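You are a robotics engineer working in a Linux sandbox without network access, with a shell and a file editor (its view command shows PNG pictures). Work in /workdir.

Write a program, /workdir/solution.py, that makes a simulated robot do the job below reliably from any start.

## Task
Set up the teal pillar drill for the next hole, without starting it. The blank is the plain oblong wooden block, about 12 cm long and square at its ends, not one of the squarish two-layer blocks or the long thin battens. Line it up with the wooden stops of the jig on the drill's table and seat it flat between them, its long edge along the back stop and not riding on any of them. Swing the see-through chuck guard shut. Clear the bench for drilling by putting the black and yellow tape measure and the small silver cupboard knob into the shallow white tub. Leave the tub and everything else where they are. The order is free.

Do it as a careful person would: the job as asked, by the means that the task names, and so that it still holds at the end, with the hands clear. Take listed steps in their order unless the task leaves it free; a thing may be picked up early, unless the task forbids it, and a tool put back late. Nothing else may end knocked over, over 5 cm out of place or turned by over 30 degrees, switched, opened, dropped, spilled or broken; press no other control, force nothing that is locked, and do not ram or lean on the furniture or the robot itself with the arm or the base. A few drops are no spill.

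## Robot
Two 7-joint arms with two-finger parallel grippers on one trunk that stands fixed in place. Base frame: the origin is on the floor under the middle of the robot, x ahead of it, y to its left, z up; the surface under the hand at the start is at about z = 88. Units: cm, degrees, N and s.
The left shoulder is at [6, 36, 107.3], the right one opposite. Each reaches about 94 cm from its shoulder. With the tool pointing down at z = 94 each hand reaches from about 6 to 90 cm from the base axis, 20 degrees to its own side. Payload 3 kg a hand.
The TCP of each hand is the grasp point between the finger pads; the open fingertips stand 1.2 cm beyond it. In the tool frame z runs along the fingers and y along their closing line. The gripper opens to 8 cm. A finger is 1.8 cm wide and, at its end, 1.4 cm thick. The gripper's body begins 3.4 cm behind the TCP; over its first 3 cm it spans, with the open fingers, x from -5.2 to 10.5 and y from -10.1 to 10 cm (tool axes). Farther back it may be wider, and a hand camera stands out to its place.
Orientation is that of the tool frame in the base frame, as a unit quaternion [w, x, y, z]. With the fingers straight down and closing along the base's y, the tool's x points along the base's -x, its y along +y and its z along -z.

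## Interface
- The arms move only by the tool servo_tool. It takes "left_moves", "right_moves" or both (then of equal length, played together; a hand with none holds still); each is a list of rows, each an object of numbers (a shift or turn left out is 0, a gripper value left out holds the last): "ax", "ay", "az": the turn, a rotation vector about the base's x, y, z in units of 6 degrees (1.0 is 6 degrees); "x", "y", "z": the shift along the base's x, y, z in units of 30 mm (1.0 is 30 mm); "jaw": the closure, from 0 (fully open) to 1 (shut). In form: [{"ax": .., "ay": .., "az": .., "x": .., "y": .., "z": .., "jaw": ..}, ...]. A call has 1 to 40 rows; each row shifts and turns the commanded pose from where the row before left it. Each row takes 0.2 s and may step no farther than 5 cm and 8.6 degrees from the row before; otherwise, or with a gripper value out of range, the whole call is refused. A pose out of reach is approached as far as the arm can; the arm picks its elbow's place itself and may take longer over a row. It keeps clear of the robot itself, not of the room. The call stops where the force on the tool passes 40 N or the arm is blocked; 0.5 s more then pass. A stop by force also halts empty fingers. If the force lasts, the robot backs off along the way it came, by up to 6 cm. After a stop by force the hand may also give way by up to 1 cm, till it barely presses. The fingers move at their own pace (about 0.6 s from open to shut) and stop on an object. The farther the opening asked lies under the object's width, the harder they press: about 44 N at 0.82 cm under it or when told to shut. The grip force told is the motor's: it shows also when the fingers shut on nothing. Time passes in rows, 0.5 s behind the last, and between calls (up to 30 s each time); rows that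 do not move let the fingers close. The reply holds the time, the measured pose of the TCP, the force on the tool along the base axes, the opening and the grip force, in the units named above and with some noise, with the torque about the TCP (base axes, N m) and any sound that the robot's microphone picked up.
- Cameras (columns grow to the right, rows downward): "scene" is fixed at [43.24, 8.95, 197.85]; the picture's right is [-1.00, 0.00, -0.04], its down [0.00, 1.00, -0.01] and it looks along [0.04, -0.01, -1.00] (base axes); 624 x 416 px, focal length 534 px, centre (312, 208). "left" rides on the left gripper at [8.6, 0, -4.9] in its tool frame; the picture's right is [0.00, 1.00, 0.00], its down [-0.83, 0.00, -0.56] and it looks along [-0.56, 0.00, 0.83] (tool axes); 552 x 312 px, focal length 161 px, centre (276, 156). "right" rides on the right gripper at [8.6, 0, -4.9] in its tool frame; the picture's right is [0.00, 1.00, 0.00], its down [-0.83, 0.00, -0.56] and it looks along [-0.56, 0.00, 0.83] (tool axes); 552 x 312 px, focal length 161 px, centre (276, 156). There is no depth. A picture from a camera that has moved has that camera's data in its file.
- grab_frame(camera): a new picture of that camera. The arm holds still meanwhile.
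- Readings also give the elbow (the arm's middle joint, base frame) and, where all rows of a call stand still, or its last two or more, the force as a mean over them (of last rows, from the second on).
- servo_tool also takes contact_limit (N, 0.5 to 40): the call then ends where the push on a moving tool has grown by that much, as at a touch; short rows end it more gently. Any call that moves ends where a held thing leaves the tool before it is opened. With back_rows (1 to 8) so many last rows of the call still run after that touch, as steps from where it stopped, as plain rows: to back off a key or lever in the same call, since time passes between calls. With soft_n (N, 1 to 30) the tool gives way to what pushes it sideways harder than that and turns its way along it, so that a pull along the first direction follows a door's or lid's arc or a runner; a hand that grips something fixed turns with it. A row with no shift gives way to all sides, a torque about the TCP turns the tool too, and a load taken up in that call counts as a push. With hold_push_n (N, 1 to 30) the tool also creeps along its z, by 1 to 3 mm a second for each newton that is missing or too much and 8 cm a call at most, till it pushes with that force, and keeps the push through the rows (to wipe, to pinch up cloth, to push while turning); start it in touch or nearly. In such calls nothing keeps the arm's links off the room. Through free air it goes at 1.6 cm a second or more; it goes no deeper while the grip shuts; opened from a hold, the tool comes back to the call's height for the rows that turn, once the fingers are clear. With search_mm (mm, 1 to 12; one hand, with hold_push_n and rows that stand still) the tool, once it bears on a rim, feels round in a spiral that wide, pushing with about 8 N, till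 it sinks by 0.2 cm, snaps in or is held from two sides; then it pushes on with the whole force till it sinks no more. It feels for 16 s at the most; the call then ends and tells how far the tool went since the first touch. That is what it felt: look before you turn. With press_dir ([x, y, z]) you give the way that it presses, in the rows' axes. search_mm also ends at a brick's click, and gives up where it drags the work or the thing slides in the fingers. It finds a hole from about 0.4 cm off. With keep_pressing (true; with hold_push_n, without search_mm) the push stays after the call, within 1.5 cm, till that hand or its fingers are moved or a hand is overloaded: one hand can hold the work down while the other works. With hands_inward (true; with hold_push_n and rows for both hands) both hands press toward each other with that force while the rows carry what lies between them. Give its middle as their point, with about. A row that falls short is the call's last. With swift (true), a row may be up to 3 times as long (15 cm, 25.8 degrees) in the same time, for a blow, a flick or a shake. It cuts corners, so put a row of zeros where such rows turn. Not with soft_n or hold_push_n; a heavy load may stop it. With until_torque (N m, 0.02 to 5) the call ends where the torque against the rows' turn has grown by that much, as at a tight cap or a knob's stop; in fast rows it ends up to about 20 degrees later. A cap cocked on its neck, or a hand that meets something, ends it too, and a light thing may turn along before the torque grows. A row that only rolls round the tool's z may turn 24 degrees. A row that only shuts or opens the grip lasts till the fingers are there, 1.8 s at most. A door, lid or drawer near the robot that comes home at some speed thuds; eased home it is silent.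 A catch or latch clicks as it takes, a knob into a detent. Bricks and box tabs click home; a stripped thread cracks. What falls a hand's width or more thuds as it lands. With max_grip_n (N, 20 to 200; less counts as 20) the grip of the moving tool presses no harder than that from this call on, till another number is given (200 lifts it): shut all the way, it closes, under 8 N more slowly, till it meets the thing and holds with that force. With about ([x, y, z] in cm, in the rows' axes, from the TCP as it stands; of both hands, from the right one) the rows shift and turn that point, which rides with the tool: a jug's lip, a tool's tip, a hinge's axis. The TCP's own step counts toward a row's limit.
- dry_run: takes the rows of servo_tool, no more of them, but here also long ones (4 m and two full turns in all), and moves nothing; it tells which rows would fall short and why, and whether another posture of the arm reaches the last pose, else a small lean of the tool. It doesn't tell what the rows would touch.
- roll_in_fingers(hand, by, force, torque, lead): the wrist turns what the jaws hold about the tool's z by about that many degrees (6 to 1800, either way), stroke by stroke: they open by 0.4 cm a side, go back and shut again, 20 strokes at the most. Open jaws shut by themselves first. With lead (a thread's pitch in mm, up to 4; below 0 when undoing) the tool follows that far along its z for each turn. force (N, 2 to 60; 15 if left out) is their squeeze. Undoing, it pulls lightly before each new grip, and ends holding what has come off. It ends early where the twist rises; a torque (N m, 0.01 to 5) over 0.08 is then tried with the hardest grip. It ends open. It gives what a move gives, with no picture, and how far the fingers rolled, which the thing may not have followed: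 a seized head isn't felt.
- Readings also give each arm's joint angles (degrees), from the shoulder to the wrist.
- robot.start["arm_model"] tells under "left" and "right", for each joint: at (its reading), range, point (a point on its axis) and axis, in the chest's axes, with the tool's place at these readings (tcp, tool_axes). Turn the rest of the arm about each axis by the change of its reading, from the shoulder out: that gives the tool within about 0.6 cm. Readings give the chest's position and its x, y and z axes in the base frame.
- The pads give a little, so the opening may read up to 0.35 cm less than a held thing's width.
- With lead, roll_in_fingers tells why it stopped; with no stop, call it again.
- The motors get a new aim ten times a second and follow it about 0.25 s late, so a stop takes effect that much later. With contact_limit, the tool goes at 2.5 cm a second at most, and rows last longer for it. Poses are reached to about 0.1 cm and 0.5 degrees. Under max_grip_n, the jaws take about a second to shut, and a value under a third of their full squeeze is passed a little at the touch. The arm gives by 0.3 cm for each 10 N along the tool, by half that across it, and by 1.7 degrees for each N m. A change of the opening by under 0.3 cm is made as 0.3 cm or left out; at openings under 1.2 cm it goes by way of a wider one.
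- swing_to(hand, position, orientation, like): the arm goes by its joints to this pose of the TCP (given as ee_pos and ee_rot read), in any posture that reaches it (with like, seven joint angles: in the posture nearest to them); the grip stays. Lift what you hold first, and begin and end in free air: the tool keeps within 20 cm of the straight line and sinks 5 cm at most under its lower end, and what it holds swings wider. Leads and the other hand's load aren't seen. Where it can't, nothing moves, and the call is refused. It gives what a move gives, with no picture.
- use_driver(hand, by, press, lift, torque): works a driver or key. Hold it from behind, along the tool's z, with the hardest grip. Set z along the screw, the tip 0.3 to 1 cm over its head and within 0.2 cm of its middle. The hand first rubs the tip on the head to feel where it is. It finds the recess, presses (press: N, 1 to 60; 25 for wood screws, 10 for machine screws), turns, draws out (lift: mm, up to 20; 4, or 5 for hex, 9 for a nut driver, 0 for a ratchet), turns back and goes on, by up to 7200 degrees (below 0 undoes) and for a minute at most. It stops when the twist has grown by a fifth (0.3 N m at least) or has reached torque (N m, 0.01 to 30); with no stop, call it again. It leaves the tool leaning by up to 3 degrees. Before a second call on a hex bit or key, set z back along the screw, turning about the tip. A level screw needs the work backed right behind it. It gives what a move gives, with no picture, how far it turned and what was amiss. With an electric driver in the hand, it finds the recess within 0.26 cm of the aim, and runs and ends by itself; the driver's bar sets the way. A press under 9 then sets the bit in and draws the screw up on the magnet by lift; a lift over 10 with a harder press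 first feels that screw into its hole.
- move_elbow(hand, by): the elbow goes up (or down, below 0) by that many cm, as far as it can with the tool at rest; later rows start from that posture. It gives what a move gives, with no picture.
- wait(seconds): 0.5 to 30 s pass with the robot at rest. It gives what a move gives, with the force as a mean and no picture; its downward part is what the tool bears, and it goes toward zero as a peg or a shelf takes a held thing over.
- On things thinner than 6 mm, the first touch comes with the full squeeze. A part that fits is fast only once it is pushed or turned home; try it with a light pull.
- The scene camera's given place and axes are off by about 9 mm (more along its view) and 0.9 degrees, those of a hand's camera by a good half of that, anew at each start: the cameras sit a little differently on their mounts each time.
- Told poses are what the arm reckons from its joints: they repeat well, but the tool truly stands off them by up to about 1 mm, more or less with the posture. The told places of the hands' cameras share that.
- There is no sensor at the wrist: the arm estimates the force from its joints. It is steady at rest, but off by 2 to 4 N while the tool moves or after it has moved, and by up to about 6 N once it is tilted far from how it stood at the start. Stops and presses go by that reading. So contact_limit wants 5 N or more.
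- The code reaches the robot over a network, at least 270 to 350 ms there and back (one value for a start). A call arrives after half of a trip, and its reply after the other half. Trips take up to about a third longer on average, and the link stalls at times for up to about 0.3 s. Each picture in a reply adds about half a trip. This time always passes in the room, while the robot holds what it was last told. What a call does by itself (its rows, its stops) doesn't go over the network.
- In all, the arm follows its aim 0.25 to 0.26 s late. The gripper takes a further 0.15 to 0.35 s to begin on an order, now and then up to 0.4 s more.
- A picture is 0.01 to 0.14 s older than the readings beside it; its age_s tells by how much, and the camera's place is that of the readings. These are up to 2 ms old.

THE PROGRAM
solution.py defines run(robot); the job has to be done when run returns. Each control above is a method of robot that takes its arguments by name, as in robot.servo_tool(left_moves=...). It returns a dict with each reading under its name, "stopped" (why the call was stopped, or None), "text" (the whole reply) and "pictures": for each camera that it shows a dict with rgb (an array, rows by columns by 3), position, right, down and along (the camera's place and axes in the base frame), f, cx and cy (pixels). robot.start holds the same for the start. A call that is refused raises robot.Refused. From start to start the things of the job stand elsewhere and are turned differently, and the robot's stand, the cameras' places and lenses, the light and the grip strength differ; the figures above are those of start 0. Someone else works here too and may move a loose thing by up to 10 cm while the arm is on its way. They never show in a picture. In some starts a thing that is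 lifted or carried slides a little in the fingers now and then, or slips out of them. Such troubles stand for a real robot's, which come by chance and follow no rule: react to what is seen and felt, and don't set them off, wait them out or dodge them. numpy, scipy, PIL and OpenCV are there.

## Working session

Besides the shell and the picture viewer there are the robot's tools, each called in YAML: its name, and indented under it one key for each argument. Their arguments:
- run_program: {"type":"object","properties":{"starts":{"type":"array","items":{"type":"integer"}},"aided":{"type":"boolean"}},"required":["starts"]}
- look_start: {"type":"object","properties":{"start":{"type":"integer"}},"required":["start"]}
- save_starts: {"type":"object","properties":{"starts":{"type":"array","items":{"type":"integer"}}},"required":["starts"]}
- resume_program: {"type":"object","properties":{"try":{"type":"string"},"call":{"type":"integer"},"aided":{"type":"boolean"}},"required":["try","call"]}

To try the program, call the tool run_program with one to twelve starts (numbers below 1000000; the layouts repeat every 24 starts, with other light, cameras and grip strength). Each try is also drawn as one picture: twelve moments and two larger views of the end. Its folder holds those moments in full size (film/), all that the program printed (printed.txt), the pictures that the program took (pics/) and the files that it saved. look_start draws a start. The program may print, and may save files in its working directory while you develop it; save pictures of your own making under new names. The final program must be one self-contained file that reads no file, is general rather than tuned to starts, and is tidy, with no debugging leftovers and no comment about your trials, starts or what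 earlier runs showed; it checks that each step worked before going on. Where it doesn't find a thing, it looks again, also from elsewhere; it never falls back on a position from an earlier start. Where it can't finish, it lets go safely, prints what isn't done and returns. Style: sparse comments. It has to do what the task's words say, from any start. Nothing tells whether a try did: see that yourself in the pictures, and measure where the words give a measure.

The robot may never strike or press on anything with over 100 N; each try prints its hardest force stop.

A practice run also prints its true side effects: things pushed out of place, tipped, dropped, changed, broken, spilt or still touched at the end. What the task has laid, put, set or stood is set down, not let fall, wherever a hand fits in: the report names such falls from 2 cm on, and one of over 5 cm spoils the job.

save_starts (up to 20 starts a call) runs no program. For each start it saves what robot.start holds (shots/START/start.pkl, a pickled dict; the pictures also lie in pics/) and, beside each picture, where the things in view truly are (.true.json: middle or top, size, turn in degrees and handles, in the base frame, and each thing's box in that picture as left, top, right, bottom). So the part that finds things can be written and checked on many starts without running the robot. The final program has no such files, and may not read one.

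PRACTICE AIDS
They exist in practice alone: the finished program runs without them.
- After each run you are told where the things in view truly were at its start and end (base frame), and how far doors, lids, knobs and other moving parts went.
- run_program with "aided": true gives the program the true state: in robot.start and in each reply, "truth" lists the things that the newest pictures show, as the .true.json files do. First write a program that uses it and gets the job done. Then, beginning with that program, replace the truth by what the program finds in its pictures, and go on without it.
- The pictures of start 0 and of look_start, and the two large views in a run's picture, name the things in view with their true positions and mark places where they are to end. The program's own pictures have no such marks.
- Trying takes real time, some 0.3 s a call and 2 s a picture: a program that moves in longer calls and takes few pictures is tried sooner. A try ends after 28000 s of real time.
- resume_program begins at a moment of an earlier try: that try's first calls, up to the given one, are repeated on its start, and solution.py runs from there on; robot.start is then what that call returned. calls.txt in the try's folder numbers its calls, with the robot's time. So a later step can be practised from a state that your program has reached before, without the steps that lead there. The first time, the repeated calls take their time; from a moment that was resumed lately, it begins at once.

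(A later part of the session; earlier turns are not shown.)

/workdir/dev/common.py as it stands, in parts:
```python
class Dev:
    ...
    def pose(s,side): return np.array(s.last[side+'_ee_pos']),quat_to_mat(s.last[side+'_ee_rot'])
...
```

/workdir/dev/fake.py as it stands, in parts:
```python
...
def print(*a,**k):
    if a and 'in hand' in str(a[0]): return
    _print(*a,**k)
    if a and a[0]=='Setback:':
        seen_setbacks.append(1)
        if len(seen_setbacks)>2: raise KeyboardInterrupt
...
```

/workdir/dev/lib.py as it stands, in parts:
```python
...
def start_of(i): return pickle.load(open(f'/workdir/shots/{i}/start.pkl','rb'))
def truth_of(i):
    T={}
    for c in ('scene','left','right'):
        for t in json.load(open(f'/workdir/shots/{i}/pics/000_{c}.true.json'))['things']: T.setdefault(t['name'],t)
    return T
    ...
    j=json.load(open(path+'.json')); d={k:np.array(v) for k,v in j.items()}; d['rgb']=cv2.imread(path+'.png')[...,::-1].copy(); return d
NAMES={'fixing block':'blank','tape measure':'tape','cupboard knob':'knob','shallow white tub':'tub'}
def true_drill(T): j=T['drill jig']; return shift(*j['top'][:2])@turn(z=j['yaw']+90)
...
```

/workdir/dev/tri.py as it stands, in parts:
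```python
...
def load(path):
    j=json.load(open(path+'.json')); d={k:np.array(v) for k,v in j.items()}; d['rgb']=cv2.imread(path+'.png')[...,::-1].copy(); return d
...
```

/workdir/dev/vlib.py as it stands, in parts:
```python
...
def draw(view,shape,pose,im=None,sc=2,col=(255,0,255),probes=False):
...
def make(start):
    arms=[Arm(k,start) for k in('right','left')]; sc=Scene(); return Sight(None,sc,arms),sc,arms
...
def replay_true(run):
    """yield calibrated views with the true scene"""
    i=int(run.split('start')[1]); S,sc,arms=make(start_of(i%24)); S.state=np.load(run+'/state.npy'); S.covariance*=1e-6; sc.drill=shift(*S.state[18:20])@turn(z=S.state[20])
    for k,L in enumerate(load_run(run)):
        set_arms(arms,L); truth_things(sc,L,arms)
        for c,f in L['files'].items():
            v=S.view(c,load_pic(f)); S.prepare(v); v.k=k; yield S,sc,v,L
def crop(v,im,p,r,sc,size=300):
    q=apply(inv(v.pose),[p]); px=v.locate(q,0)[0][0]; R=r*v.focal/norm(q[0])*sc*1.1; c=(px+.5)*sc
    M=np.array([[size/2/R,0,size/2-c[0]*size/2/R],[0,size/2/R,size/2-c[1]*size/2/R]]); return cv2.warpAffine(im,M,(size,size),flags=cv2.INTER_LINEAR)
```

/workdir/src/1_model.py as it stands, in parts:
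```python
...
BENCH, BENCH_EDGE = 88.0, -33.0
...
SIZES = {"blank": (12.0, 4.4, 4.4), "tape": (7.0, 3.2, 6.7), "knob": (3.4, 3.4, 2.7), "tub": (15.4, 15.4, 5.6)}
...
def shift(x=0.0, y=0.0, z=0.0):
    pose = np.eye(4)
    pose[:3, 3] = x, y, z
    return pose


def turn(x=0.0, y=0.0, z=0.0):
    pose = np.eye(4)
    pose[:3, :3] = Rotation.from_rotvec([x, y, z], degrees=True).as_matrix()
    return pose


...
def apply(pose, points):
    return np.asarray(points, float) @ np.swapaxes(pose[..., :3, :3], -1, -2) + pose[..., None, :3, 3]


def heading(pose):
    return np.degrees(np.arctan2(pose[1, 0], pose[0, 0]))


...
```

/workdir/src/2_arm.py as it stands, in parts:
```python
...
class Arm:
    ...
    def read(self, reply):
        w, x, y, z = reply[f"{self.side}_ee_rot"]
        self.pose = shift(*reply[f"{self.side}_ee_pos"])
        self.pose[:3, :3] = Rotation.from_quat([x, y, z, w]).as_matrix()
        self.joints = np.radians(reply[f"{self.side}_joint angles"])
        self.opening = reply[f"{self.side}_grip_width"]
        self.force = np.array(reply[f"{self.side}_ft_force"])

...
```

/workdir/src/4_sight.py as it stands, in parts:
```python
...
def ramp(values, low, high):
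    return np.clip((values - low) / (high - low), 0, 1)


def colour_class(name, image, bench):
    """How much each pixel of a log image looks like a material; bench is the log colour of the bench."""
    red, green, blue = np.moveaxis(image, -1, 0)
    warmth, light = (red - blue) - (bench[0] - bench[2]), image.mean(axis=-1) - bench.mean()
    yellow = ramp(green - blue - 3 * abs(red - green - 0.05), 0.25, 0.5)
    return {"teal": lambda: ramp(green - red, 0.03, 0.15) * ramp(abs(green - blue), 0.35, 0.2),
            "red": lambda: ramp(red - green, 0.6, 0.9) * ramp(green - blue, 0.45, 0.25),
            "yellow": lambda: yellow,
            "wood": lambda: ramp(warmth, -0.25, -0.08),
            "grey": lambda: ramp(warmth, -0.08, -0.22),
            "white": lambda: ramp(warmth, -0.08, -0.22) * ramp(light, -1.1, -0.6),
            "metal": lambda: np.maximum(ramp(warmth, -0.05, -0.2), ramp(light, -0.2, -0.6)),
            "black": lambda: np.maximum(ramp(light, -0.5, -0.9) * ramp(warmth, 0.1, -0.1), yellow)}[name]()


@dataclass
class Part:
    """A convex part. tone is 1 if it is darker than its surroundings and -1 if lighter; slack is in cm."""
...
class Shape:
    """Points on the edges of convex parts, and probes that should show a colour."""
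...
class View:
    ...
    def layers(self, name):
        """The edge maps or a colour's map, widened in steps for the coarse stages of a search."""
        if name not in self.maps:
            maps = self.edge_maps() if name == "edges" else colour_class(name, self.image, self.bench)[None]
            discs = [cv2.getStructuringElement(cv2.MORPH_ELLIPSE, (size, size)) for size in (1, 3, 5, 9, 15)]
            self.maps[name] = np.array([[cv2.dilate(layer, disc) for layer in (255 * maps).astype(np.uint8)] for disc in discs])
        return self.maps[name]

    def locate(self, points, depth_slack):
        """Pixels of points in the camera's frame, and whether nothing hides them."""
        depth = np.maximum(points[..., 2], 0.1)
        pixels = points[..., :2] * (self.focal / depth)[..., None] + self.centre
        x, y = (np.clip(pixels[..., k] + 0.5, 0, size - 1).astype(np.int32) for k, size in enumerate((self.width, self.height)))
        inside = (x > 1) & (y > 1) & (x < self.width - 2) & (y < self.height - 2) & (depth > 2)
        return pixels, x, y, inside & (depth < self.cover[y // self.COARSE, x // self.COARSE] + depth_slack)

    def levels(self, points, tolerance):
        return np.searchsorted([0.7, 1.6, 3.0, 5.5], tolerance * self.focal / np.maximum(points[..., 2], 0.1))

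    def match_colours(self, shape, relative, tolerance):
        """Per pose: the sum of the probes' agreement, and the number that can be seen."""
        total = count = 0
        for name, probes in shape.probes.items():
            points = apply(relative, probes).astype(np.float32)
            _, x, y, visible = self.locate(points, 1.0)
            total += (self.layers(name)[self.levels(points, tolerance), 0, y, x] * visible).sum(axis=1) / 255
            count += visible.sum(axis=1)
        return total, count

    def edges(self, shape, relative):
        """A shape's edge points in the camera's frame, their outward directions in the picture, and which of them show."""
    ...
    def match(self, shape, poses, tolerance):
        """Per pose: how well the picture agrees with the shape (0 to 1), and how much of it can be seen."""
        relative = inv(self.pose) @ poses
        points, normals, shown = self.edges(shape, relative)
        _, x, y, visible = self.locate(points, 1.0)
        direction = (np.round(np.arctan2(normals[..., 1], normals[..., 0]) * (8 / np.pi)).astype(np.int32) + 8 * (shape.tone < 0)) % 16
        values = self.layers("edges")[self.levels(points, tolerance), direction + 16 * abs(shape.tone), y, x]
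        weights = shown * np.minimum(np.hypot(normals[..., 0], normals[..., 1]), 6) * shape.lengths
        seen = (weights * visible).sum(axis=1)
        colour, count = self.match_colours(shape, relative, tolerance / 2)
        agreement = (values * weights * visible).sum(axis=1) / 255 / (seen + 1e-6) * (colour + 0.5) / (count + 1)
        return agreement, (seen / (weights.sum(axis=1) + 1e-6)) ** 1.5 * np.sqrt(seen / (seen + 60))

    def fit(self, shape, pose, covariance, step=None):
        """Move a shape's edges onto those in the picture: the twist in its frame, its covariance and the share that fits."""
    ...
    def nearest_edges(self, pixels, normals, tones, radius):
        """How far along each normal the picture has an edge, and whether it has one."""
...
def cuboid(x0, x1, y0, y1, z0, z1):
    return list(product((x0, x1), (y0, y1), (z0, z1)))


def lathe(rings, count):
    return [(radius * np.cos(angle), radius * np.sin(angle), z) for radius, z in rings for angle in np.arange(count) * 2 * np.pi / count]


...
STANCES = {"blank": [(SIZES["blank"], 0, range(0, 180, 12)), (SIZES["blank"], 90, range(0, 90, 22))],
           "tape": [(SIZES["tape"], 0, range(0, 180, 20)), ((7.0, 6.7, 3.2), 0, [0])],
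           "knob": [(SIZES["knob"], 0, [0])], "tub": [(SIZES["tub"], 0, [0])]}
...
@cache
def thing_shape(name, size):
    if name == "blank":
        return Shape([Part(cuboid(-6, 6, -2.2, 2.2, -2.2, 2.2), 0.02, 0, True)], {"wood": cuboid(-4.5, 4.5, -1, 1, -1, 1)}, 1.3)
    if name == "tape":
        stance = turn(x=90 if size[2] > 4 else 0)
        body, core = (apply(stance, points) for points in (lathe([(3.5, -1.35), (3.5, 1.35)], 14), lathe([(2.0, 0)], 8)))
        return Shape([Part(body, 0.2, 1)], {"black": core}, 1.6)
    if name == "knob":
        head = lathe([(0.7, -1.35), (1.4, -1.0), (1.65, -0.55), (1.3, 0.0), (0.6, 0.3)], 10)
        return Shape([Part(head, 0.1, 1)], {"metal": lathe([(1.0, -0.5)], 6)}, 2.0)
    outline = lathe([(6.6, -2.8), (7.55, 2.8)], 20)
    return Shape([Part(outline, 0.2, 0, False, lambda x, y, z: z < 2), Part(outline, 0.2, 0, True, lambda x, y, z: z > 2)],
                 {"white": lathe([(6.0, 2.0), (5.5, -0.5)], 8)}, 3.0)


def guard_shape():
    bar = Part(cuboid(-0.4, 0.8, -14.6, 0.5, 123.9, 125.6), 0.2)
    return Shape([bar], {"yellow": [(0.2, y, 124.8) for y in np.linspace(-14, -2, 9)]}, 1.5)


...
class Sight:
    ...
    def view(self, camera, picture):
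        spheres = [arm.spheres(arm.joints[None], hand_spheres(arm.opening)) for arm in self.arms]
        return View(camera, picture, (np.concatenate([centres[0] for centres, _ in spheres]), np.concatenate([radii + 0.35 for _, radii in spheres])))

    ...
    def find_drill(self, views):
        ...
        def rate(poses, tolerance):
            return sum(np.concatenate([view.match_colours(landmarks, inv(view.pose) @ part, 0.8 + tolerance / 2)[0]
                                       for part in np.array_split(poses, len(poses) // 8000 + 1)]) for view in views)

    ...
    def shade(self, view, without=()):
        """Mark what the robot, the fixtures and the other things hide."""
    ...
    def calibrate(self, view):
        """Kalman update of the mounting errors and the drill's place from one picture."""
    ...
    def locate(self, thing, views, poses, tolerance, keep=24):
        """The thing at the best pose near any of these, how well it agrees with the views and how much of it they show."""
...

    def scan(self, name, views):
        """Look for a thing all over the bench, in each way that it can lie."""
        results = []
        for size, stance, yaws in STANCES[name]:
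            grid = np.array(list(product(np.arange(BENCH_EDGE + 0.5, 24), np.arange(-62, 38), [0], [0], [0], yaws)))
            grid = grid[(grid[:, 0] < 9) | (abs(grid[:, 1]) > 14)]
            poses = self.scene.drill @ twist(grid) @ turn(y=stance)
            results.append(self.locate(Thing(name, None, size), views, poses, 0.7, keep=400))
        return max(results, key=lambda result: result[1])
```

```bash
cd /workdir && cat dev/t1.py dev/t2.py dev/mont.py && cat > dev/t5.py <<'EOF'
exec(open('/workdir/dev/vlib.py').read())
rows={k:[] for k in NAMES.values()}
for i in range(0,24,3):
    s=start_of(i); S,sc,arms=make(s); T=truth_of(i); D=true_drill(T)
    v=S.view('scene',s['pictures']['scene']); S.state[18:]=*D[:2,3],heading(D); sc.drill=D; S.calibrate(v)
    im=cv2.resize(s['pictures']['scene']['rgb'][...,::-1],None,fx=4,fy=4,interpolation=cv2.INTER_CUBIC)
    for n,k in NAMES.items():
        if n in T: rows[k].append(crop(v,im,(sc.drill@inv(D)@shift(*T[n]['centre']))[:3,3],{'tub':11,'blank':9,'tape':6,'knob':4}[k],4,190))
        else: rows[k].append(np.zeros((190,190,3),np.uint8))
cv2.imwrite('view/a.png',np.vstack([np.hstack(r) for r in rows.values()]))
EOF
OMP_NUM_THREADS=1 python dev/t5.py
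```

```text
exec(open('/workdir/dev/vlib.py').read())
data={}; rng=np.random.default_rng(0)
def add(key,v,pose,pts,normals=None,minres=3):
    q=apply(inv(v.pose)@pose,pts); _,x,y,vis=v.locate(q,1.0); vis&=v.focal/q[:,2]>minres
    if normals is not None:
        e=(inv(pose)@v.pose)[:3,3]-pts; vis&=(e*normals).sum(1)/norm(e,axis=1)>.35
    data.setdefault(key,[]).append(np.c_[v.image[y[vis],x[vis]],np.tile(v.bench,(vis.sum(),1))])
for i in (2,3,5,7,11,14):
  for S,sc,v,L in replay_true(f'runs/010_start{i}'):
    S.shade(v); U=rng.uniform; n=40
    add('bench',v,sc.drill,np.c_[U(-31,20,n*3),U(-42,36,n*3),np.full(n*3,88)])
    add('table',v,sc.drill,np.c_[U(-11,-5,n),U(-10,10,n),np.full(n,102)])
    add('stops',v,sc.drill,np.c_[rng.choice([-3,3],n),U(-7,7,n),np.full(n,103.15)])
    add('teal',v,sc.drill,np.c_[U(-13.4,-12.4,n),U(-8,8,n),np.full(n,91.6)])
    add('bar',v,guard_frame(sc.drill,sc.guard),np.c_[np.full(n,.2),U(-14,-2,n),np.full(n,124.8)]) if S.shade(v,['guard']) is None else 0
    for k,th in sc.things.items():
        if not [m for m in L['T'] if NAMES.get(m)==k]: continue
        S.shade(v,[k]); a=U(0,2*np.pi,n); c,s_=np.cos(a),np.sin(a)
        if k=='blank': add(k,v,th.pose,np.c_[U(-5,5,n),U(-1.5,1.5,n),U(-1.5,1.5,n)]) if th.t['tilt']<3 else 0
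        if k=='tub': add(k,v,th.pose,np.c_[6*c,6*s_,np.full(n,2.)])
        if k=='knob': add(k,v,th.pose,np.c_[1.1*c,1.1*s_,np.full(n,-.5)],minres=4)
        if k=='tape' and th.t['tilt']<3:
            N=np.c_[np.sin(a/8-.4),a*0,np.cos(a/8-.4)]; add('black',v,th.pose,N*3.2+np.c_[a*0,U(-.9,.9,n),a*0],N)
            for sd in(-1,1): add('disc',v,th.pose,np.c_[2.3*np.sign(c)*np.cos(a/8-.4),np.full(n,1.5*sd),2.3*np.sin(a/8-.4)],np.array([0,sd,0]),minres=5)
data={k:np.concatenate(d) for k,d in data.items()}; pickle.dump(data,open('/tmp/col.pkl','wb'))
im=np.full((3*400,3*500,3),255,np.uint8); im2=im.copy()
for j,(k,d) in enumerate(data.items()):
    r=d[:,:3]-d[:,3:]; f=np.c_[r[:,0]-r[:,1],r[:,1]-r[:,2],r.mean(1)]
    print(k,len(d),'RG',np.percentile(f[:,0],[5,50,95]),'GB',np.percentile(f[:,1],[5,50,95]),'L',np.percentile(f[:,2],[5,50,95]))
print('bench abs',np.percentile(data['bench'][:,3]-data['bench'][:,4],[2,50,98]),np.percentile(data['bench'][:,4]-data['bench'][:,5],[2,50,98]))
ims=[]
for xs in (0,1):
    im=np.full((700,800,3),255,np.uint8)
    for k,col in dict(bench=(0,140,255),blank=(0,0,200),tub=(255,0,0),black=(0,0,0),disc=(0,200,200),knob=(0,160,0),table=(200,0,200)).items():
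        d=data[k][rng.permutation(len(data[k]))[:1500]]; r=d[:,:3]-d[:,3:]; x=r[:,0]-r[:,2] if xs==0 else (r[:,1]-r[:,2])-1.5*(r[:,0]-r[:,1])
        for a,b in zip(x,r.mean(1)): cv2.circle(im,(int(400+a*400),int(150-b*200)),1,col,-1)
    for g in np.arange(-1,1.1,.25): cv2.line(im,(int(400+g*400),0),(int(400+g*400),700),(190,190,190),1+int(g==0))
    for g in np.arange(-2.5,.6,.5): cv2.line(im,(0,int(150-g*200)),(800,int(150-g*200)),(190,190,190),1+int(g==0))
    ims.append(im)
mont(ims,2,1,'view/a.png')
exec(open('/workdir/dev/vlib.py').read())
def truth_things(sc,L,arms):
    held=[a.load.name for a in arms if a.load]
    if 'chuck guard' in L['T']: sc.guard=L['T']['chuck guard']['now']
    for n,k in NAMES.items():
        if n in L['T']: t=L['T'][n]; sc.things[k]=Thing(k,shift(*t['centre'])@turn(z=t['yaw']),SIZES[k])
        if k in held: sc.things.pop(k,None)
def calibrated(run,i):
    s=start_of(i); S,sc,arms=make(s); D=true_drill(truth_of(i)); looks=load_run(run)
    S.state[18:]=*D[:2,3],heading(D); S.covariance[18:,18:]=np.eye(3)*0.06**2; sc.drill=D
    order=[L for L in looks if L['kind']=='hand']+looks[2:4]+[L for L in looks[1:] if L['kind']!='hand']+looks[:1]; out=[]
    for L in order:
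        set_arms(arms,L); truth_things(sc,looks[0],arms)
        for K in looks[:looks.index(L)+1]: truth_things(sc,K,arms)
        for c,f in L['files'].items():
            v=S.view(c,load_pic(f)); S.calibrate(v); v.look=L; v.things=dict(sc.things); v.guard=sc.guard; out.append(v)
    for v in out: v.pose=S.poses(v,S.state)[0]
    return S,sc,out
if __name__=='__main__':
    S,sc,V=calibrated('runs/010_start3',3); print(S.state)
    for v in V: print(v.camera,*[np.round(x,2) for x in v.report[:3]])
    mont([draw(v,S.shapes['drill'],sc.drill@shift(z=TABLE),sc=1.7) for v in [V[k] for k in (1,4,5,6)]+[v for v in V if v.look['kind']=='look' and v.camera!='scene'][6:8]],2,1,'view/a.png')
import sys, cv2, numpy as np
def mont(files, cols, scale=1.0, out='view/m.png', labels=None):
    ims=[cv2.imread(f) if isinstance(f,str) else f for f in files]
    ims=[cv2.resize(i,None,fx=scale,fy=scale,interpolation=cv2.INTER_CUBIC if scale>1 else cv2.INTER_AREA) for i in ims]
    h=max(i.shape[0] for i in ims); w=max(i.shape[1] for i in ims)
    rows=(len(ims)+cols-1)//cols
    M=np.zeros((rows*h,cols*w,3),np.uint8)
    for k,i in enumerate(ims):
        M[k//cols*h:k//cols*h+i.shape[0],k%cols*w:k%cols*w+i.shape[1]]=i
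        if labels: cv2.putText(M,str(labels[k]),(k%cols*w+3,k//cols*h+16),0,0.55,(255,0,255),2)
    cv2.imwrite(out,M)
if __name__=='__main__':
    mont(sys.argv[4:],int(sys.argv[2]),float(sys.argv[3]),sys.argv[1])
```

View /workdir/view/a.png

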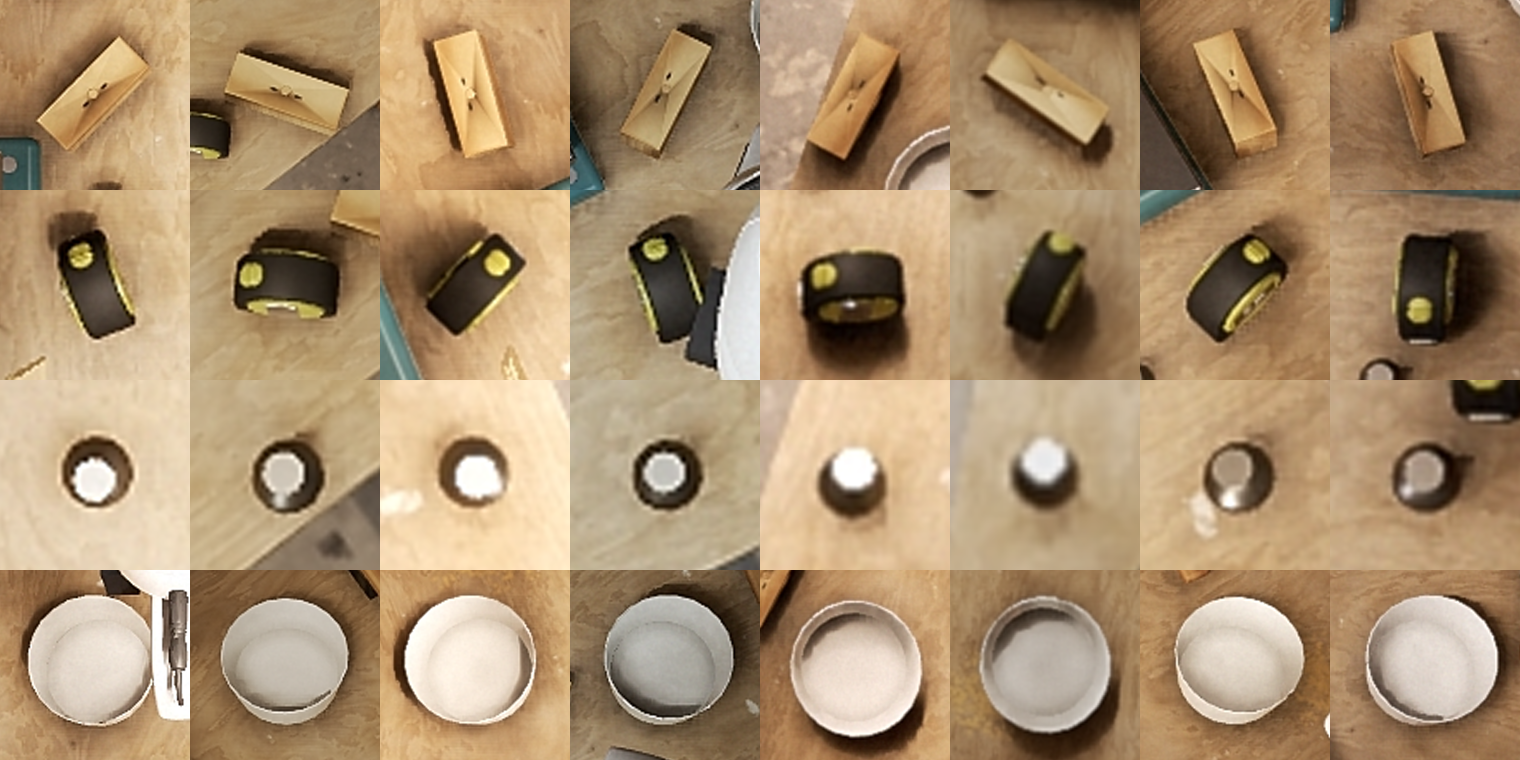

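```bash
cd /workdir && ls -la /tmp/col.pkl && cat > dev/t6.py <<'EOF'
exec(open('/workdir/dev/vlib.py').read())
data=pickle.load(open('/tmp/col.pkl','rb'))
names=['wood','grey','white','black','dark','yellow','teal']
print(' '*8,*[f'{n:>7}' for n in names])
for k,d in data.items():
    d=d[::3]
    print(f'{k:8}',*[f"{colour_class(n,d[:,:3],d[:,3:]).mean():7.2f}" for n in names])
EOF
python - <<'EOF'
import re
p='/workdir/src/4_sight.py'; s=open(p).read()
a=s.index('def colour_class'); b=s.index('@dataclass\nclass Part')
s=s[:a]+'''def colour_class(name, image, bench):
    """How much each pixel of a log image looks like a material; bench is the log colour of the bench."""
    red, green, blue = np.moveaxis(image - bench, -1, 0)
    light = (red + green + blue) / 3
    pallor = blue - red - 0.5 * np.clip(light, -0.5, 0.1)
    classes = {"teal": lambda: ramp(image[..., 1] - image[..., 0], 0.03, 0.15) * ramp(abs(image[..., 1] - image[..., 2]), 0.35, 0.2),
               "red": lambda: ramp(red - green, 0.35, 0.65) * ramp(green - blue, 0.1, -0.1),
               "yellow": lambda: ramp(green - blue - 1.5 * (red - green), 0.15, 0.35) * ramp(green - blue, 0.0, 0.15),
               "wood": lambda: ramp(pallor, 0.25, 0.1),
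               "grey": lambda: ramp(pallor, 0.08, 0.22),
               "white": lambda: ramp(pallor, 0.08, 0.22) * ramp(light, -1.1, -0.6),
               "dark": lambda: ramp(light, -0.15, -0.55) * ramp(red - green, -0.35, -0.22),
               "black": lambda: ramp(light, -0.3, -0.7) * ramp(pallor, 0.05, 0.2) * ramp(red - green, -0.35, -0.22)}
    return classes[name]()


'''+s[b:]
open(p,'w').write(s)
EOF
OMP_NUM_THREADS=1 python dev/t6.py
python - <<'EOF'
import json,glob
for r in sorted(glob.glob('/workdir/runs/010_*')):
    L=json.load(open(r+'/looks.json')); prev={}
    print(r,len(L))
    for i,l in enumerate(L):
        held=[a['load'][0] for a in l['arms'].values() if a['load']]
        for t in l['truth']:
            k={'fixing block':'blank','tape measure':'tape','cupboard knob':'knob'}.get(t['name'])
            if k and k not in held:
                v=(round(t['tilt']/5)*5,round(t['centre'][2]))
                if prev.get(k)!=v and (k in prev): print('  ',i,k,v,t['foot_top_z'])
                prev[k]=v
EOF
```

```text
-rw-r--r-- 1 agent agent 1425396 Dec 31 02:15 /tmp/col.pkl
            wood    grey   white   black    dark  yellow    teal
bench       0.85    0.18    0.16    0.03    0.16    0.00    0.01
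table       0.05    0.97    0.90    0.30    0.40    0.00    0.00
stops       0.99    0.01    0.00    0.01    0.15    0.00    0.00
teal        0.00    1.00    0.95    0.01    0.02    0.00    0.88
bar         1.00    0.00    0.00    0.00    0.73    0.97    0.00
blank       0.99    0.02    0.02    0.00    0.21    0.00    0.00
black       0.04    0.97    0.50    0.85    0.94    0.01    0.00
disc        0.99    0.01    0.01    0.01    0.91    0.90    0.00
knob        0.32    0.73    0.56    0.41    0.70    0.00    0.00
tub         0.04    0.97    0.94    0.11    0.17    0.00    0.00
/workdir/runs/010_start11 28
   17 blank (0, 104) [102.0, 106.4]
   21 knob (0, 90) [88.4, 91.1]
   25 tape (0, 92) [88.3, 95.1]
/workdir/runs/010_start14 45
   38 blank (0, 104) [102.0, 106.4]
   42 tape (0, 92) [88.3, 95.1]
/workdir/runs/010_start2 44
   33 blank (0, 104) [102.0, 106.4]
   37 knob (0, 90) [88.4, 91.1]
   41 tape (0, 92) [88.3, 95.1]
/workdir/runs/010_start3 25
   14 blank (0, 104) [102.0, 106.4]
   18 knob (0, 90) [88.4, 91.1]
   22 tape (0, 92) [88.3, 95.1]
/workdir/runs/010_start5 27
   13 blank (0, 104) [102.0, 106.4]
   20 knob (0, 90) [88.4, 91.1]
   24 tape (0, 92) [88.3, 95.1]
/workdir/runs/010_start7 25
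   14 blank (0, 104) [102.0, 106.4]
   18 knob (0, 90) [88.4, 91.1]
   22 tape (0, 92) [88.3, 95.1]
```

```bash
cd /workdir && python - <<'EOF'
p='/workdir/src/4_sight.py'; s=open(p).read()
a=s.index('@cache\ndef thing_shape'); b=s.index('def guard_shape')
s=s[:a]+'''@cache
def thing_shape(name, size):
    if name == "blank":
        return Shape([Part(cuboid(-6, 6, -2.2, 2.2, -2.2, 2.2), 0.02, 0, True)], {"wood": cuboid(-4.5, 4.5, -1, 1, -1, 1)}, 1.3)
    if name == "tape":
        upright = size[2] > 4
        stance = turn(x=90 * upright)
        body = [point for point in lathe([(3.35, -1.35), (3.35, 1.35)], 14) if point[1] > -0.1] + cuboid(-3.35, 3.35, -3.3, 0, -1.35, 1.35)
        yellow = [(2.0, 2.8, 0)] if upright else lathe([(2.3, 1.5)], 6)
        return Shape([Part(apply(stance, body), 0.2, 1)], {"tape": apply(stance, lathe([(2.2, 0)], 8)), "yellow": apply(stance, yellow)}, 1.6)
    if name == "knob":
        head = lathe([(0.7, -1.35), (1.4, -1.0), (1.65, -0.55), (1.3, 0.0), (0.6, 0.3)], 10)
        return Shape([Part(head, 0.1, 1)], {"metal": lathe([(1.2, -0.5)], 6)}, 2.0)
    outline = lathe([(6.6, -2.8), (7.55, 2.8)], 20)
    return Shape([Part(outline, 0.2, 0, False, lambda x, y, z: z < 2), Part(outline, 0.2, 0, True, lambda x, y, z: z > 2)],
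                 {"white": lathe([(6.0, 2.0), (5.5, -0.5)], 8)}, 3.0)


'''+s[b:]
s=s.replace('''               "dark": lambda: ramp(light, -0.15, -0.55) * ramp(red - green, -0.35, -0.22),
               "black": lambda: ramp(light, -0.3, -0.7) * ramp(pallor, 0.05, 0.2) * ramp(red - green, -0.35, -0.22)}''','''               "metal": lambda: np.maximum(ramp(light, -0.15, -0.55), classes["grey"]()) * ramp(red - green, -0.35, -0.22),
               "black": lambda: ramp(light, -0.3, -0.7) * ramp(pallor, 0.05, 0.2) * ramp(red - green, -0.35, -0.22),
               "tape": lambda: np.maximum(classes["black"](), classes["yellow"]())}''')
open(p,'w').write(s)
EOF
cat > dev/t7.py <<'EOF'
exec(open('/workdir/dev/vlib.py').read())
rows={k:[] for k in NAMES.values()}
for i in (2,3,5,7,11,14):
  for S,sc,v,L in replay_true(f'runs/010_start{i}'):
    if v.camera=='scene': continue
    for k,th in sc.things.items():
        if not [m for m in L['T'] if NAMES.get(m)==k]: continue
        S.shade(v,[k]); sh=thing_shape(k,th.size); a,w=v.match(sh,th.pose[None],0)
        d=norm(th.middle-v.pose[:3,3])
        if w[0]>.35 and d<32:
            im=draw(v,sh,th.pose,sc=4,probes=True); c=crop(v,im,th.middle,{'tub':10,'blank':8,'tape':5.5,'knob':3}[k],4,250)
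            cv2.putText(c,f'{a[0]:.2f} w{w[0]:.1f} d{d:.0f}',(3,14),0,.5,(255,255,255),2); rows[k].append(c)
print({k:len(r) for k,r in rows.items()})
rng=np.random.default_rng(int(sys.argv[1]))
cv2.imwrite('view/a.png',np.vstack([np.hstack([r[j] for j in rng.permutation(len(r))[:6]]) for r in rows.values()]))
EOF
OMP_NUM_THREADS=1 python dev/t7.py 0
```

```text
{'blank': 62, 'tape': 58, 'knob': 34, 'tub': 35}
```

View /workdir/view/a.png

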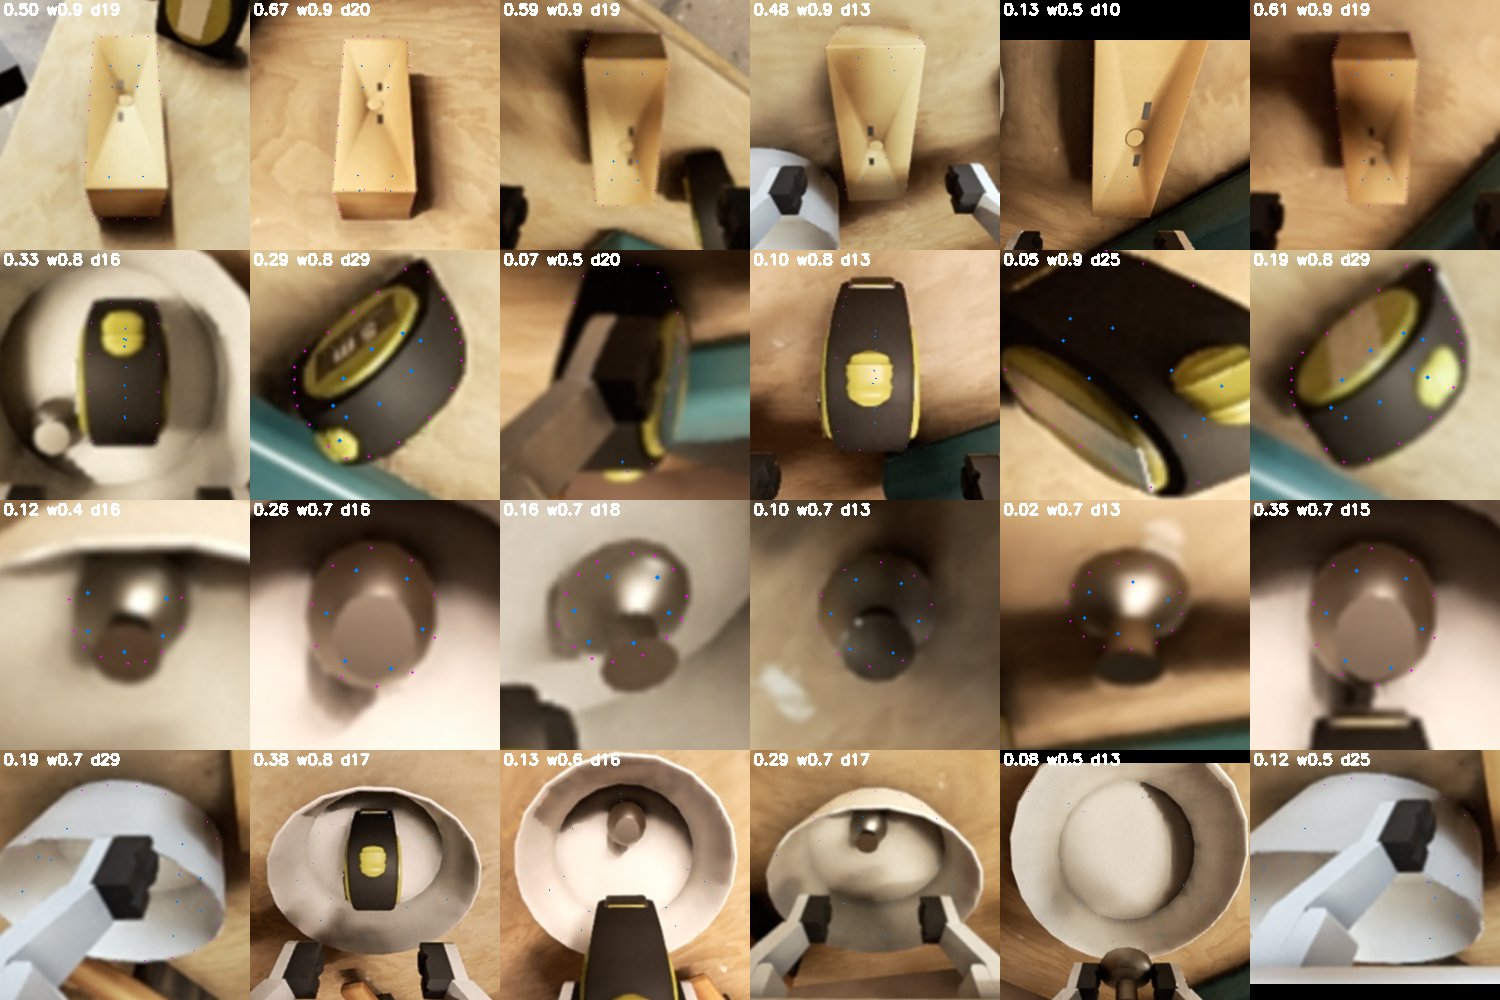

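```bash
cd /workdir && cat > dev/t8.py <<'EOF'
exec(open('/workdir/dev/vlib.py').read())
import copy
items={k:[] for k in NAMES.values()}
for i in (2,3,5,7,11,14):
  for S,sc,v,L in replay_true(f'runs/010_start{i}'):
    for k,th in sc.things.items():
        if k=='blank' or not [m for m in L['T'] if NAMES.get(m)==k]: continue
        S.shade(v,[k]); sh=thing_shape(k,th.size); 
        pts,nn,shown=v.edges(sh,inv(v.pose)@th.pose[None]); vis=v.locate(pts,1)[3]
        d=norm(th.middle-v.pose[:3,3])
        if (vis&shown).sum()>.7*shown.sum() and (d<35 or (v.camera=='scene' and v.k%6==1)):
            w=copy.copy(v); w.maps={}; w.image=None; w.rays=None; items[k].append((w,th.pose))
print({k:len(r) for k,r in items.items()})
def resid(k,shape):
    out=[]
    for v,P in items[k]:
        pts,nn,shown=v.edges(shape,inv(v.pose)@P[None]); px,_,_,vis=v.locate(pts.astype(float),.8); use=shown[0]&vis[0]
        n=nn[0,use]/norm(nn[0,use],axis=1,keepdims=True); sc=v.focal/pts[0,use,2]
        off,found=v.nearest_edges(px[0,use],n,shape.tone[use],np.clip(.35*sc.mean(),1.5,6))
        out.append(np.c_[shape.points[use],off/sc,shape.normals[use].mean(1),np.full(use.sum(),v.camera=='scene')][found])
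    return np.concatenate(out)
r=resid('tub',thing_shape('tub',SIZES['tub']))
for nm,sel in (('rim',r[:,2]>2),('foot',r[:,2]<-2)):
  for c in (0,1):
    q=r[sel&(r[:,7]==c)]; a=np.degrees(np.arctan2(q[:,1],q[:,0]))%360//36
    print(nm,c,[round(float(np.median(q[a==j,3])),2) if (a==j).any() else None for j in range(10)])
r=resid('knob',thing_shape('knob',SIZES['knob']))
for c in(0,1):
  q=r[r[:,7]==c]; print('knob',c,[(z,int((np.round(q[:,2],1)==z).sum()),round(float(np.median(q[np.round(q[:,2],1)==z,3])),2)) for z in np.unique(np.round(q[:,2],1)).tolist()])
r=resid('tape',thing_shape('tape',SIZES['tape']))
for c in (0,1):
  q=r[r[:,7]==c]; key=np.round(np.c_[q[:,0]/2,q[:,1]/1.3,q[:,2]/2.2]).astype(int)
  print('tape',c,[(tuple(u.tolist()),int((key==u).all(1).sum()),round(float(np.median(q[(key==u).all(1),3])),2)) for u in np.unique(key,axis=0) if (key==u).all(1).sum()>8])
print(truth_of(3)['shallow white tub'])
EOF
OMP_NUM_THREADS=1 python dev/t8.py
```

```text
{'blank': 0, 'tape': 68, 'knob': 56, 'tub': 42}
rim 0 [0.13, 0.12, 0.12, 0.1, 0.08, 0.09, 0.1, 0.11, 0.17, 0.19]
rim 1 [0.12, 0.18, 0.15, 0.08, 0.12, 0.19, 0.23, 0.13, 0.17, 0.09]
foot 0 [0.23, 0.28, 0.22, 0.22, 0.04, 0.16, 0.29, 0.27, 0.32, 0.32]
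foot 1 [0.28, 0.28, 0.22, 0.18, None, None, None, 0.27, 0.31, 0.31]
knob 0 [(-1.4, 4, 0.25), (-1.2, 4, 0.29), (-1.0, 42, 0.29), (-0.8, 44, 0.2), (-0.6, 198, 0.04), (-0.3, 51, -0.09), (0.0, 56, -0.15), (0.2, 4, -0.16), (0.3, 4, 0.01)]
knob 1 [(-0.6, 142, 0.04)]
tape 0 [((-2, -1, -1), 47, 0.01), ((-2, -1, 0), 38, 0.07), ((-2, -1, 1), 13, 0.09), ((-2, 1, -1), 54, 0.11), ((-2, 1, 0), 38, 0.19), ((-2, 1, 1), 14, 0.09), ((-1, -1, -1), 19, -0.02), ((-1, -1, 1), 62, 0.18), ((-1, 1, -1), 31, 0.05), ((-1, 1, 1), 55, 0.15), ((0, -1, -1), 10, -0.0), ((0, -1, 1), 38, 0.2), ((0, 1, -1), 13, 0.1), ((0, 1, 1), 35, 0.14), ((1, -1, -1), 19, -0.05), ((1, -1, 1), 62, 0.22), ((1, 1, -1), 28, 0.05), ((1, 1, 1), 54, 0.19), ((2, -1, -1), 73, 0.14), ((2, -1, 0), 68, 0.15), ((2, 1, -1), 74, 0.17), ((2, 1, 0), 67, 0.16)]
tape 1 [((-2, -1, -1), 36, 0.13), ((-2, -1, 0), 24, 0.08), ((-2, 1, -1), 24, 0.16), ((-2, 1, 0), 10, 0.14), ((-1, -1, 1), 23, 0.17), ((-1, 1, -1), 22, 0.21), ((0, -1, 1), 12, 0.15), ((0, 1, -1), 9, -0.08), ((1, -1, 1), 23, 0.17), ((1, 1, -1), 13, 0.17), ((2, -1, 0), 12, 0.16), ((2, 1, -1), 25, 0.21), ((2, 1, 0), 26, 0.15)]
{'name': 'shallow white tub', 'centre': [74.0, -49.5, 90.8], 'size': [15.6, 14.8, 5.6], 'yaw': 129.0, 'tilt': 0, 'foot_top_z': [88.0, 93.6], 'box': [247, 57, 323, 132]}
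```

```bash
cd /workdir && python - <<'EOF'
p='/workdir/src/4_sight.py'; s=open(p).read()
a=s.index('    if name == "tape":\n        upright'); b=s.index('def guard_shape')
s=s[:a]+'''    if name == "tape":
        upright = size[2] > 4
        stance = turn(x=90 * upright)
        body = [point for point in lathe([(3.45, -1.48), (3.45, 1.48)], 14) if point[1] > -0.1] + cuboid(-3.4, 3.4, -3.25, 0, -1.45, 1.45)
        yellow = [(2.0, 2.8, 0)] if upright else lathe([(2.3, 1.5)], 6)
        return Shape([Part(apply(stance, body), 0.12, 1)], {"tape": apply(stance, lathe([(2.2, 0)], 8)), "yellow": apply(stance, yellow)}, 1.6)
    if name == "knob":
        head = lathe([(0.95, -1.35), (1.55, -1.05), (1.72, -0.65), (1.2, -0.1), (0.5, 0.2)], 12)
        return Shape([Part(head, 0.08, 1), Part(lathe([(0.9, 1.2), (0.9, 1.35)], 8), 0.08)], {"metal": lathe([(1.2, -0.5)], 6)}, 2.0)
    outline = lathe([(6.9, -2.8), (7.72, 2.8)], 24)
    return Shape([Part(outline, 0.1, 0, False, lambda x, y, z: z < 2), Part(outline, 0.1, 0, True, lambda x, y, z: z > 2)],
                 {"white": lathe([(6.0, 2.0), (5.5, -0.5)], 8)}, 3.0)


'''+s[b:]
s=s.replace('''        """Per pose: the sum of the probes' agreement, and the number that can be seen."""
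        total = count = 0
        for name, probes in shape.probes.items():
            points = apply(relative, probes).astype(np.float32)
            _, x, y, visible = self.locate(points, 1.0)
            total += (self.layers(name)[self.levels(points, tolerance), 0, y, x] * visible).sum(axis=1) / 255
            count += visible.sum(axis=1)
        return total, count
''','''        """For each colour and pose: the sum of the probes' agreement, and the number that can be seen."""
        for name, probes in shape.probes.items():
            points = apply(relative, probes).astype(np.float32)
            _, x, y, visible = self.locate(points, 1.0)
            yield (self.layers(name)[self.levels(points, tolerance), 0, y, x] * visible).sum(axis=1) / 255, visible.sum(axis=1)
''')
s=s.replace('self.layers("edges")[self.levels(points, tolerance), direction','self.layers("edges")[self.levels(points, np.hypot(tolerance, shape.slack)), direction')
s=s.replace('''        colour, count = self.match_colours(shape, relative, tolerance / 2)
        agreement = (values * weights * visible).sum(axis=1) / 255 / (seen + 1e-6) * (colour + 0.5) / (count + 1)
''','''        agreement = (values * weights * visible).sum(axis=1) / 255 / (seen + 1e-6)
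        for total, count in self.match_colours(shape, relative, tolerance * 0.7):
            agreement *= (total + 0.45) / (count + 0.6)
''')
s=s.replace('''np.concatenate([view.match_colours(landmarks, inv(view.pose) @ part, 0.8 + tolerance / 2)[0]''','''np.concatenate([sum(total for total, _ in view.match_colours(landmarks, inv(view.pose) @ part, 0.8 + tolerance / 2))''')
s=s.replace('''"tape": [(SIZES["tape"], 0, range(0, 180, 20)), ((7.0, 6.7, 3.2), 0, [0])],''','''"tape": [(SIZES["tape"], 0, range(0, 360, 20)), ((7.0, 6.7, 3.2), 0, range(0, 360, 30))],''')
s=s.replace('''    def scan(self, name, views):
        """Look for a thing all over the bench, in each way that it can lie."""
        results = []
        for size, stance, yaws in STANCES[name]:
            grid = np.array(list(product(np.arange(BENCH_EDGE + 0.5, 24), np.arange(-62, 38), [0], [0], [0], yaws)))
            grid = grid[(grid[:, 0] < 9) | (abs(grid[:, 1]) > 14)]
''','''    def scan(self, name, views, avoid=None):
        """Look for a thing all over the bench, in each way that it can lie."""
        results = []
        for size, stance, yaws in STANCES[name]:
            grid = np.array(list(product(np.arange(BENCH_EDGE + 0.5, 24), np.arange(-62, 38), [0], [0], [0], yaws)))
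            grid = grid[(grid[:, 0] < 9) | (abs(grid[:, 1]) > 14)]
            if avoid is not None: grid = grid[norm(grid[:, :2] - avoid[:2], axis=1) > avoid[2]]
''')
open(p,'w').write(s)
EOF
cat > dev/t9.py <<'EOF'
exec(open('/workdir/dev/vlib.py').read())
import os
out=[]
for run in sys.argv[2:]:
  for S,sc,v,L in replay_true(run):
    if v.camera=='scene' and v.k%5!=1: continue
    if L['kind']=='hand': continue
    for k,th in list(sc.things.items()):
        if not [m for m in L['T'] if NAMES.get(m)==k]: continue
        S.shade(v,[k]); est,a,w=S.locate(th,[v],np.repeat(th.pose[None],1,0),0.4)
        e=inv(th.pose)@est.pose; p=(inv(sc.drill)@th.pose)[:3,3]
        f=(None,0,0)
        if v.k%3==1: f=S.scan(k,[v],np.r_[p[:2],dict(blank=7,tape=6,knob=4,tub=8)[k]])
        out.append(dict(run=run,k=v.k,cam=v.camera,name=k,a=a,w=w,err=norm(e[:3,3]),yaw=heading(e),d=norm(th.middle-v.pose[:3,3]),fa=f[1],fw=f[2],fp=f[0] and (inv(sc.drill)@f[0].pose)[:3,3],fs=f[0] and f[0].size,p=p))
pickle.dump(out,open(sys.argv[1],'wb'))
EOF
cat > dev/t9r.py <<'EOF'
import pickle,sys,numpy as np
np.set_printoptions(suppress=True,linewidth=200,precision=2)
R=sum((pickle.load(open(f,'rb')) for f in sys.argv[1:]),[])
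for n in('blank','tape','knob','tub'):
  for sc in (1,0):
    r=[x for x in R if x['name']==n and (x['cam']=='scene')==sc]; g=[x for x in r if x['w']>.3]; f=[x for x in r if x['fa']]
    print(n,'scene' if sc else 'hand',len(g),'a',np.percentile([x['a'] for x in g],[0,5,25,50,90]),'err',np.percentile([x['err'] for x in g],[50,90,100]),'yaw',np.percentile([abs(x['yaw']) for x in g],[50,90,100]),'false',np.percentile([x['fa'] for x in f],[50,90,100]))
    for x in sorted(g,key=lambda x:x['a'])[:2]: print('     low',x['run'][9:],x['k'],f"a{x['a']:.2f} w{x['w']:.2f} d{x['d']:.0f} e{x['err']:.1f}",x['p'].round())
    for x in sorted(f,key=lambda x:-x['fa'])[:3]: print('     false',x['run'][9:],x['k'],f"a{x['fa']:.2f} w{x['fw']:.2f} true {x['a']:.2f}",x['fp'].round(),x['fs'])
EOF
export OMP_NUM_THREADS=1; time (python dev/t9.py /tmp/a.pkl runs/010_start{2,3,5} & python dev/t9.py /tmp/b.pkl runs/010_start{7,11,14}; wait); python dev/t9r.py /tmp/a.pkl /tmp/b.pkl
```

```text
blank scene 14 a [0.46 0.5  0.56 0.58 0.63] err [0.1  0.2  0.24] yaw [0.45 0.79 0.86] false [0.41 0.53 0.54]
     low start11 6 a0.46 w0.50 d115 e0.1 [ -5. -24.  90.]
     low start2 1 a0.52 w0.88 d116 e0.1 [-14. -23.  90.]
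     false start2 1 a0.54 w0.49 true 0.52 [  8. -55.  90.] (12.0, 4.4, 4.4)
     false start5 1 a0.53 w0.88 true 0.59 [  4. -55.  90.] (12.0, 4.4, 4.4)
     false start5 16 a0.52 w0.88 true 0.62 [  4. -55.  90.] (12.0, 4.4, 4.4)
blank hand 81 a [0.26 0.32 0.47 0.54 0.67] err [0.12 0.26 0.45] yaw [0.44 1.05 3.08] false [0.24 0.39 0.62]
     low start5 6 a0.26 w0.46 d16 e0.4 [ -2. -27.  90.]
     low start2 11 a0.26 w0.46 d13 e0.1 [-14. -23.  90.]
     false start2 40 a0.62 w0.38 true 0.40 [  6.   5. 105.] (12.0, 4.4, 4.4)
     false start5 13 a0.50 w0.81 true 0.60 [  3. -30.  94.] (12.0, 4.4, 4.4)
     false start5 25 a0.45 w0.77 true 0.70 [ 13. -55.  90.] (12.0, 4.4, 4.4)
tape scene 21 a [0.16 0.16 0.24 0.32 0.41] err [0.23 0.35 0.49] yaw [1.11 3.97 5.57] false [0.24 0.36 0.36]
     low start11 11 a0.16 w0.81 d108 e0.2 [-19. -12.  91.]
     low start5 16 a0.16 w0.32 d117 e0.3 [-23.  -9.  91.]
     false start14 1 a0.36 w0.41 true 0.32 [-10.  11.  95.] (7.0, 3.2, 6.7)
     false start11 1 a0.36 w0.31 true 0.34 [ -8.   9. 105.] (7.0, 3.2, 6.7)
     false start3 1 a0.31 w0.41 true 0.29 [  1.  -5. 105.] (7.0, 3.2, 6.7)
tape hand 86 a [0.12 0.14 0.33 0.42 0.59] err [0.24 0.43 0.8 ] yaw [ 1.72  5.52 10.53] false [0.22 0.27 0.34]
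     low start14 5 a0.12 w0.73 d29 e0.3 [-24.  -8.  91.]
     low start5 14 a0.13 w0.86 d14 e0.1 [-23.  -9.  91.]
     false start3 16 a0.34 w0.19 true 0.36 [-20. -14.  90.] (7.0, 6.7, 3.2)
     false start5 13 a0.32 w0.46 true 0.34 [ -1. -35.  91.] (7.0, 3.2, 6.7)
     false start3 7 a0.29 w0.34 true 0.33 [-22. -16.  91.] (7.0, 3.2, 6.7)
knob scene 23 a [0.35 0.37 0.51 0.56 0.68] err [0.09 0.37 0.38] yaw [0. 0. 0.] false [0.31 0.39 0.41]
     low start2 6 a0.35 w0.41 d123 e0.2 [-24.   1.  89.]
     low start2 21 a0.35 w0.58 d123 e0.1 [-24.   1.  89.]
     false start5 1 a0.41 w0.47 true 0.47 [  5. -30.  89.] (3.4, 3.4, 2.7)
     false start5 16 a0.38 w0.45 true 0.11 [  2.  -7. 104.] (3.4, 3.4, 2.7)
     false start14 16 a0.34 w0.36 true 0.57 [-21. -10.  89.] (3.4, 3.4, 2.7)
knob hand 66 a [0.18 0.27 0.37 0.44 0.6 ] err [0.17 0.45 0.72] yaw [0. 0. 0.] false [0.25 0.32 0.4 ]
     low start2 28 a0.18 w0.31 d30 e0.2 [-24.   1.  89.]
     low start2 27 a0.22 w0.31 d35 e0.2 [-24.   1.  89.]
     false start14 7 a0.40 w0.79 true 0.37 [-34.  22.  89.] (3.4, 3.4, 2.7)
     false start5 25 a0.39 w0.77 true 0.00 [  8. -55.  89.] (3.4, 3.4, 2.7)
     false start11 19 a0.36 w0.18 true 0.38 [-20. -10.  89.] (3.4, 3.4, 2.7)
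tub scene 24 a [0.45 0.46 0.52 0.64 0.75] err [0.17 0.22 0.35] yaw [0. 0. 0.] false [0.25 0.27 0.28]
     low start14 26 a0.45 w0.57 d105 e0.2 [-19. -38.  91.]
     low start14 11 a0.46 w0.57 d105 e0.2 [-19. -38.  91.]
     false start2 16 a0.28 w0.23 true 0.62 [-7.  8. 91.] (15.4, 15.4, 5.6)
     false start5 16 a0.27 w0.23 true 0.65 [-7. -1. 91.] (15.4, 15.4, 5.6)
     false start7 1 a0.26 w0.21 true 0.71 [-6. -4. 91.] (15.4, 15.4, 5.6)
tub hand 68 a [0.18 0.39 0.53 0.6  0.7 ] err [0.18 0.38 0.55] yaw [0. 0. 0.] false [0.18 0.24 0.26]
     low start11 21 a0.18 w0.52 d12 e0.2 [  3. -37.  91.]
     low start7 16 a0.24 w0.55 d52 e0.6 [-16. -41.  91.]
     false start2 37 a0.26 w0.20 true 0.48 [-9. -6. 91.] (15.4, 15.4, 5.6)
     false start5 13 a0.25 w0.10 true 0.46 [-23. -61.  91.] (15.4, 15.4, 5.6)
     false start3 4 a0.25 w0.39 true 0.39 [-28.  -5.  91.] (15.4, 15.4, 5.6)
real	1m49.300s
user	3m21.089s
sys	0m5.005s
```

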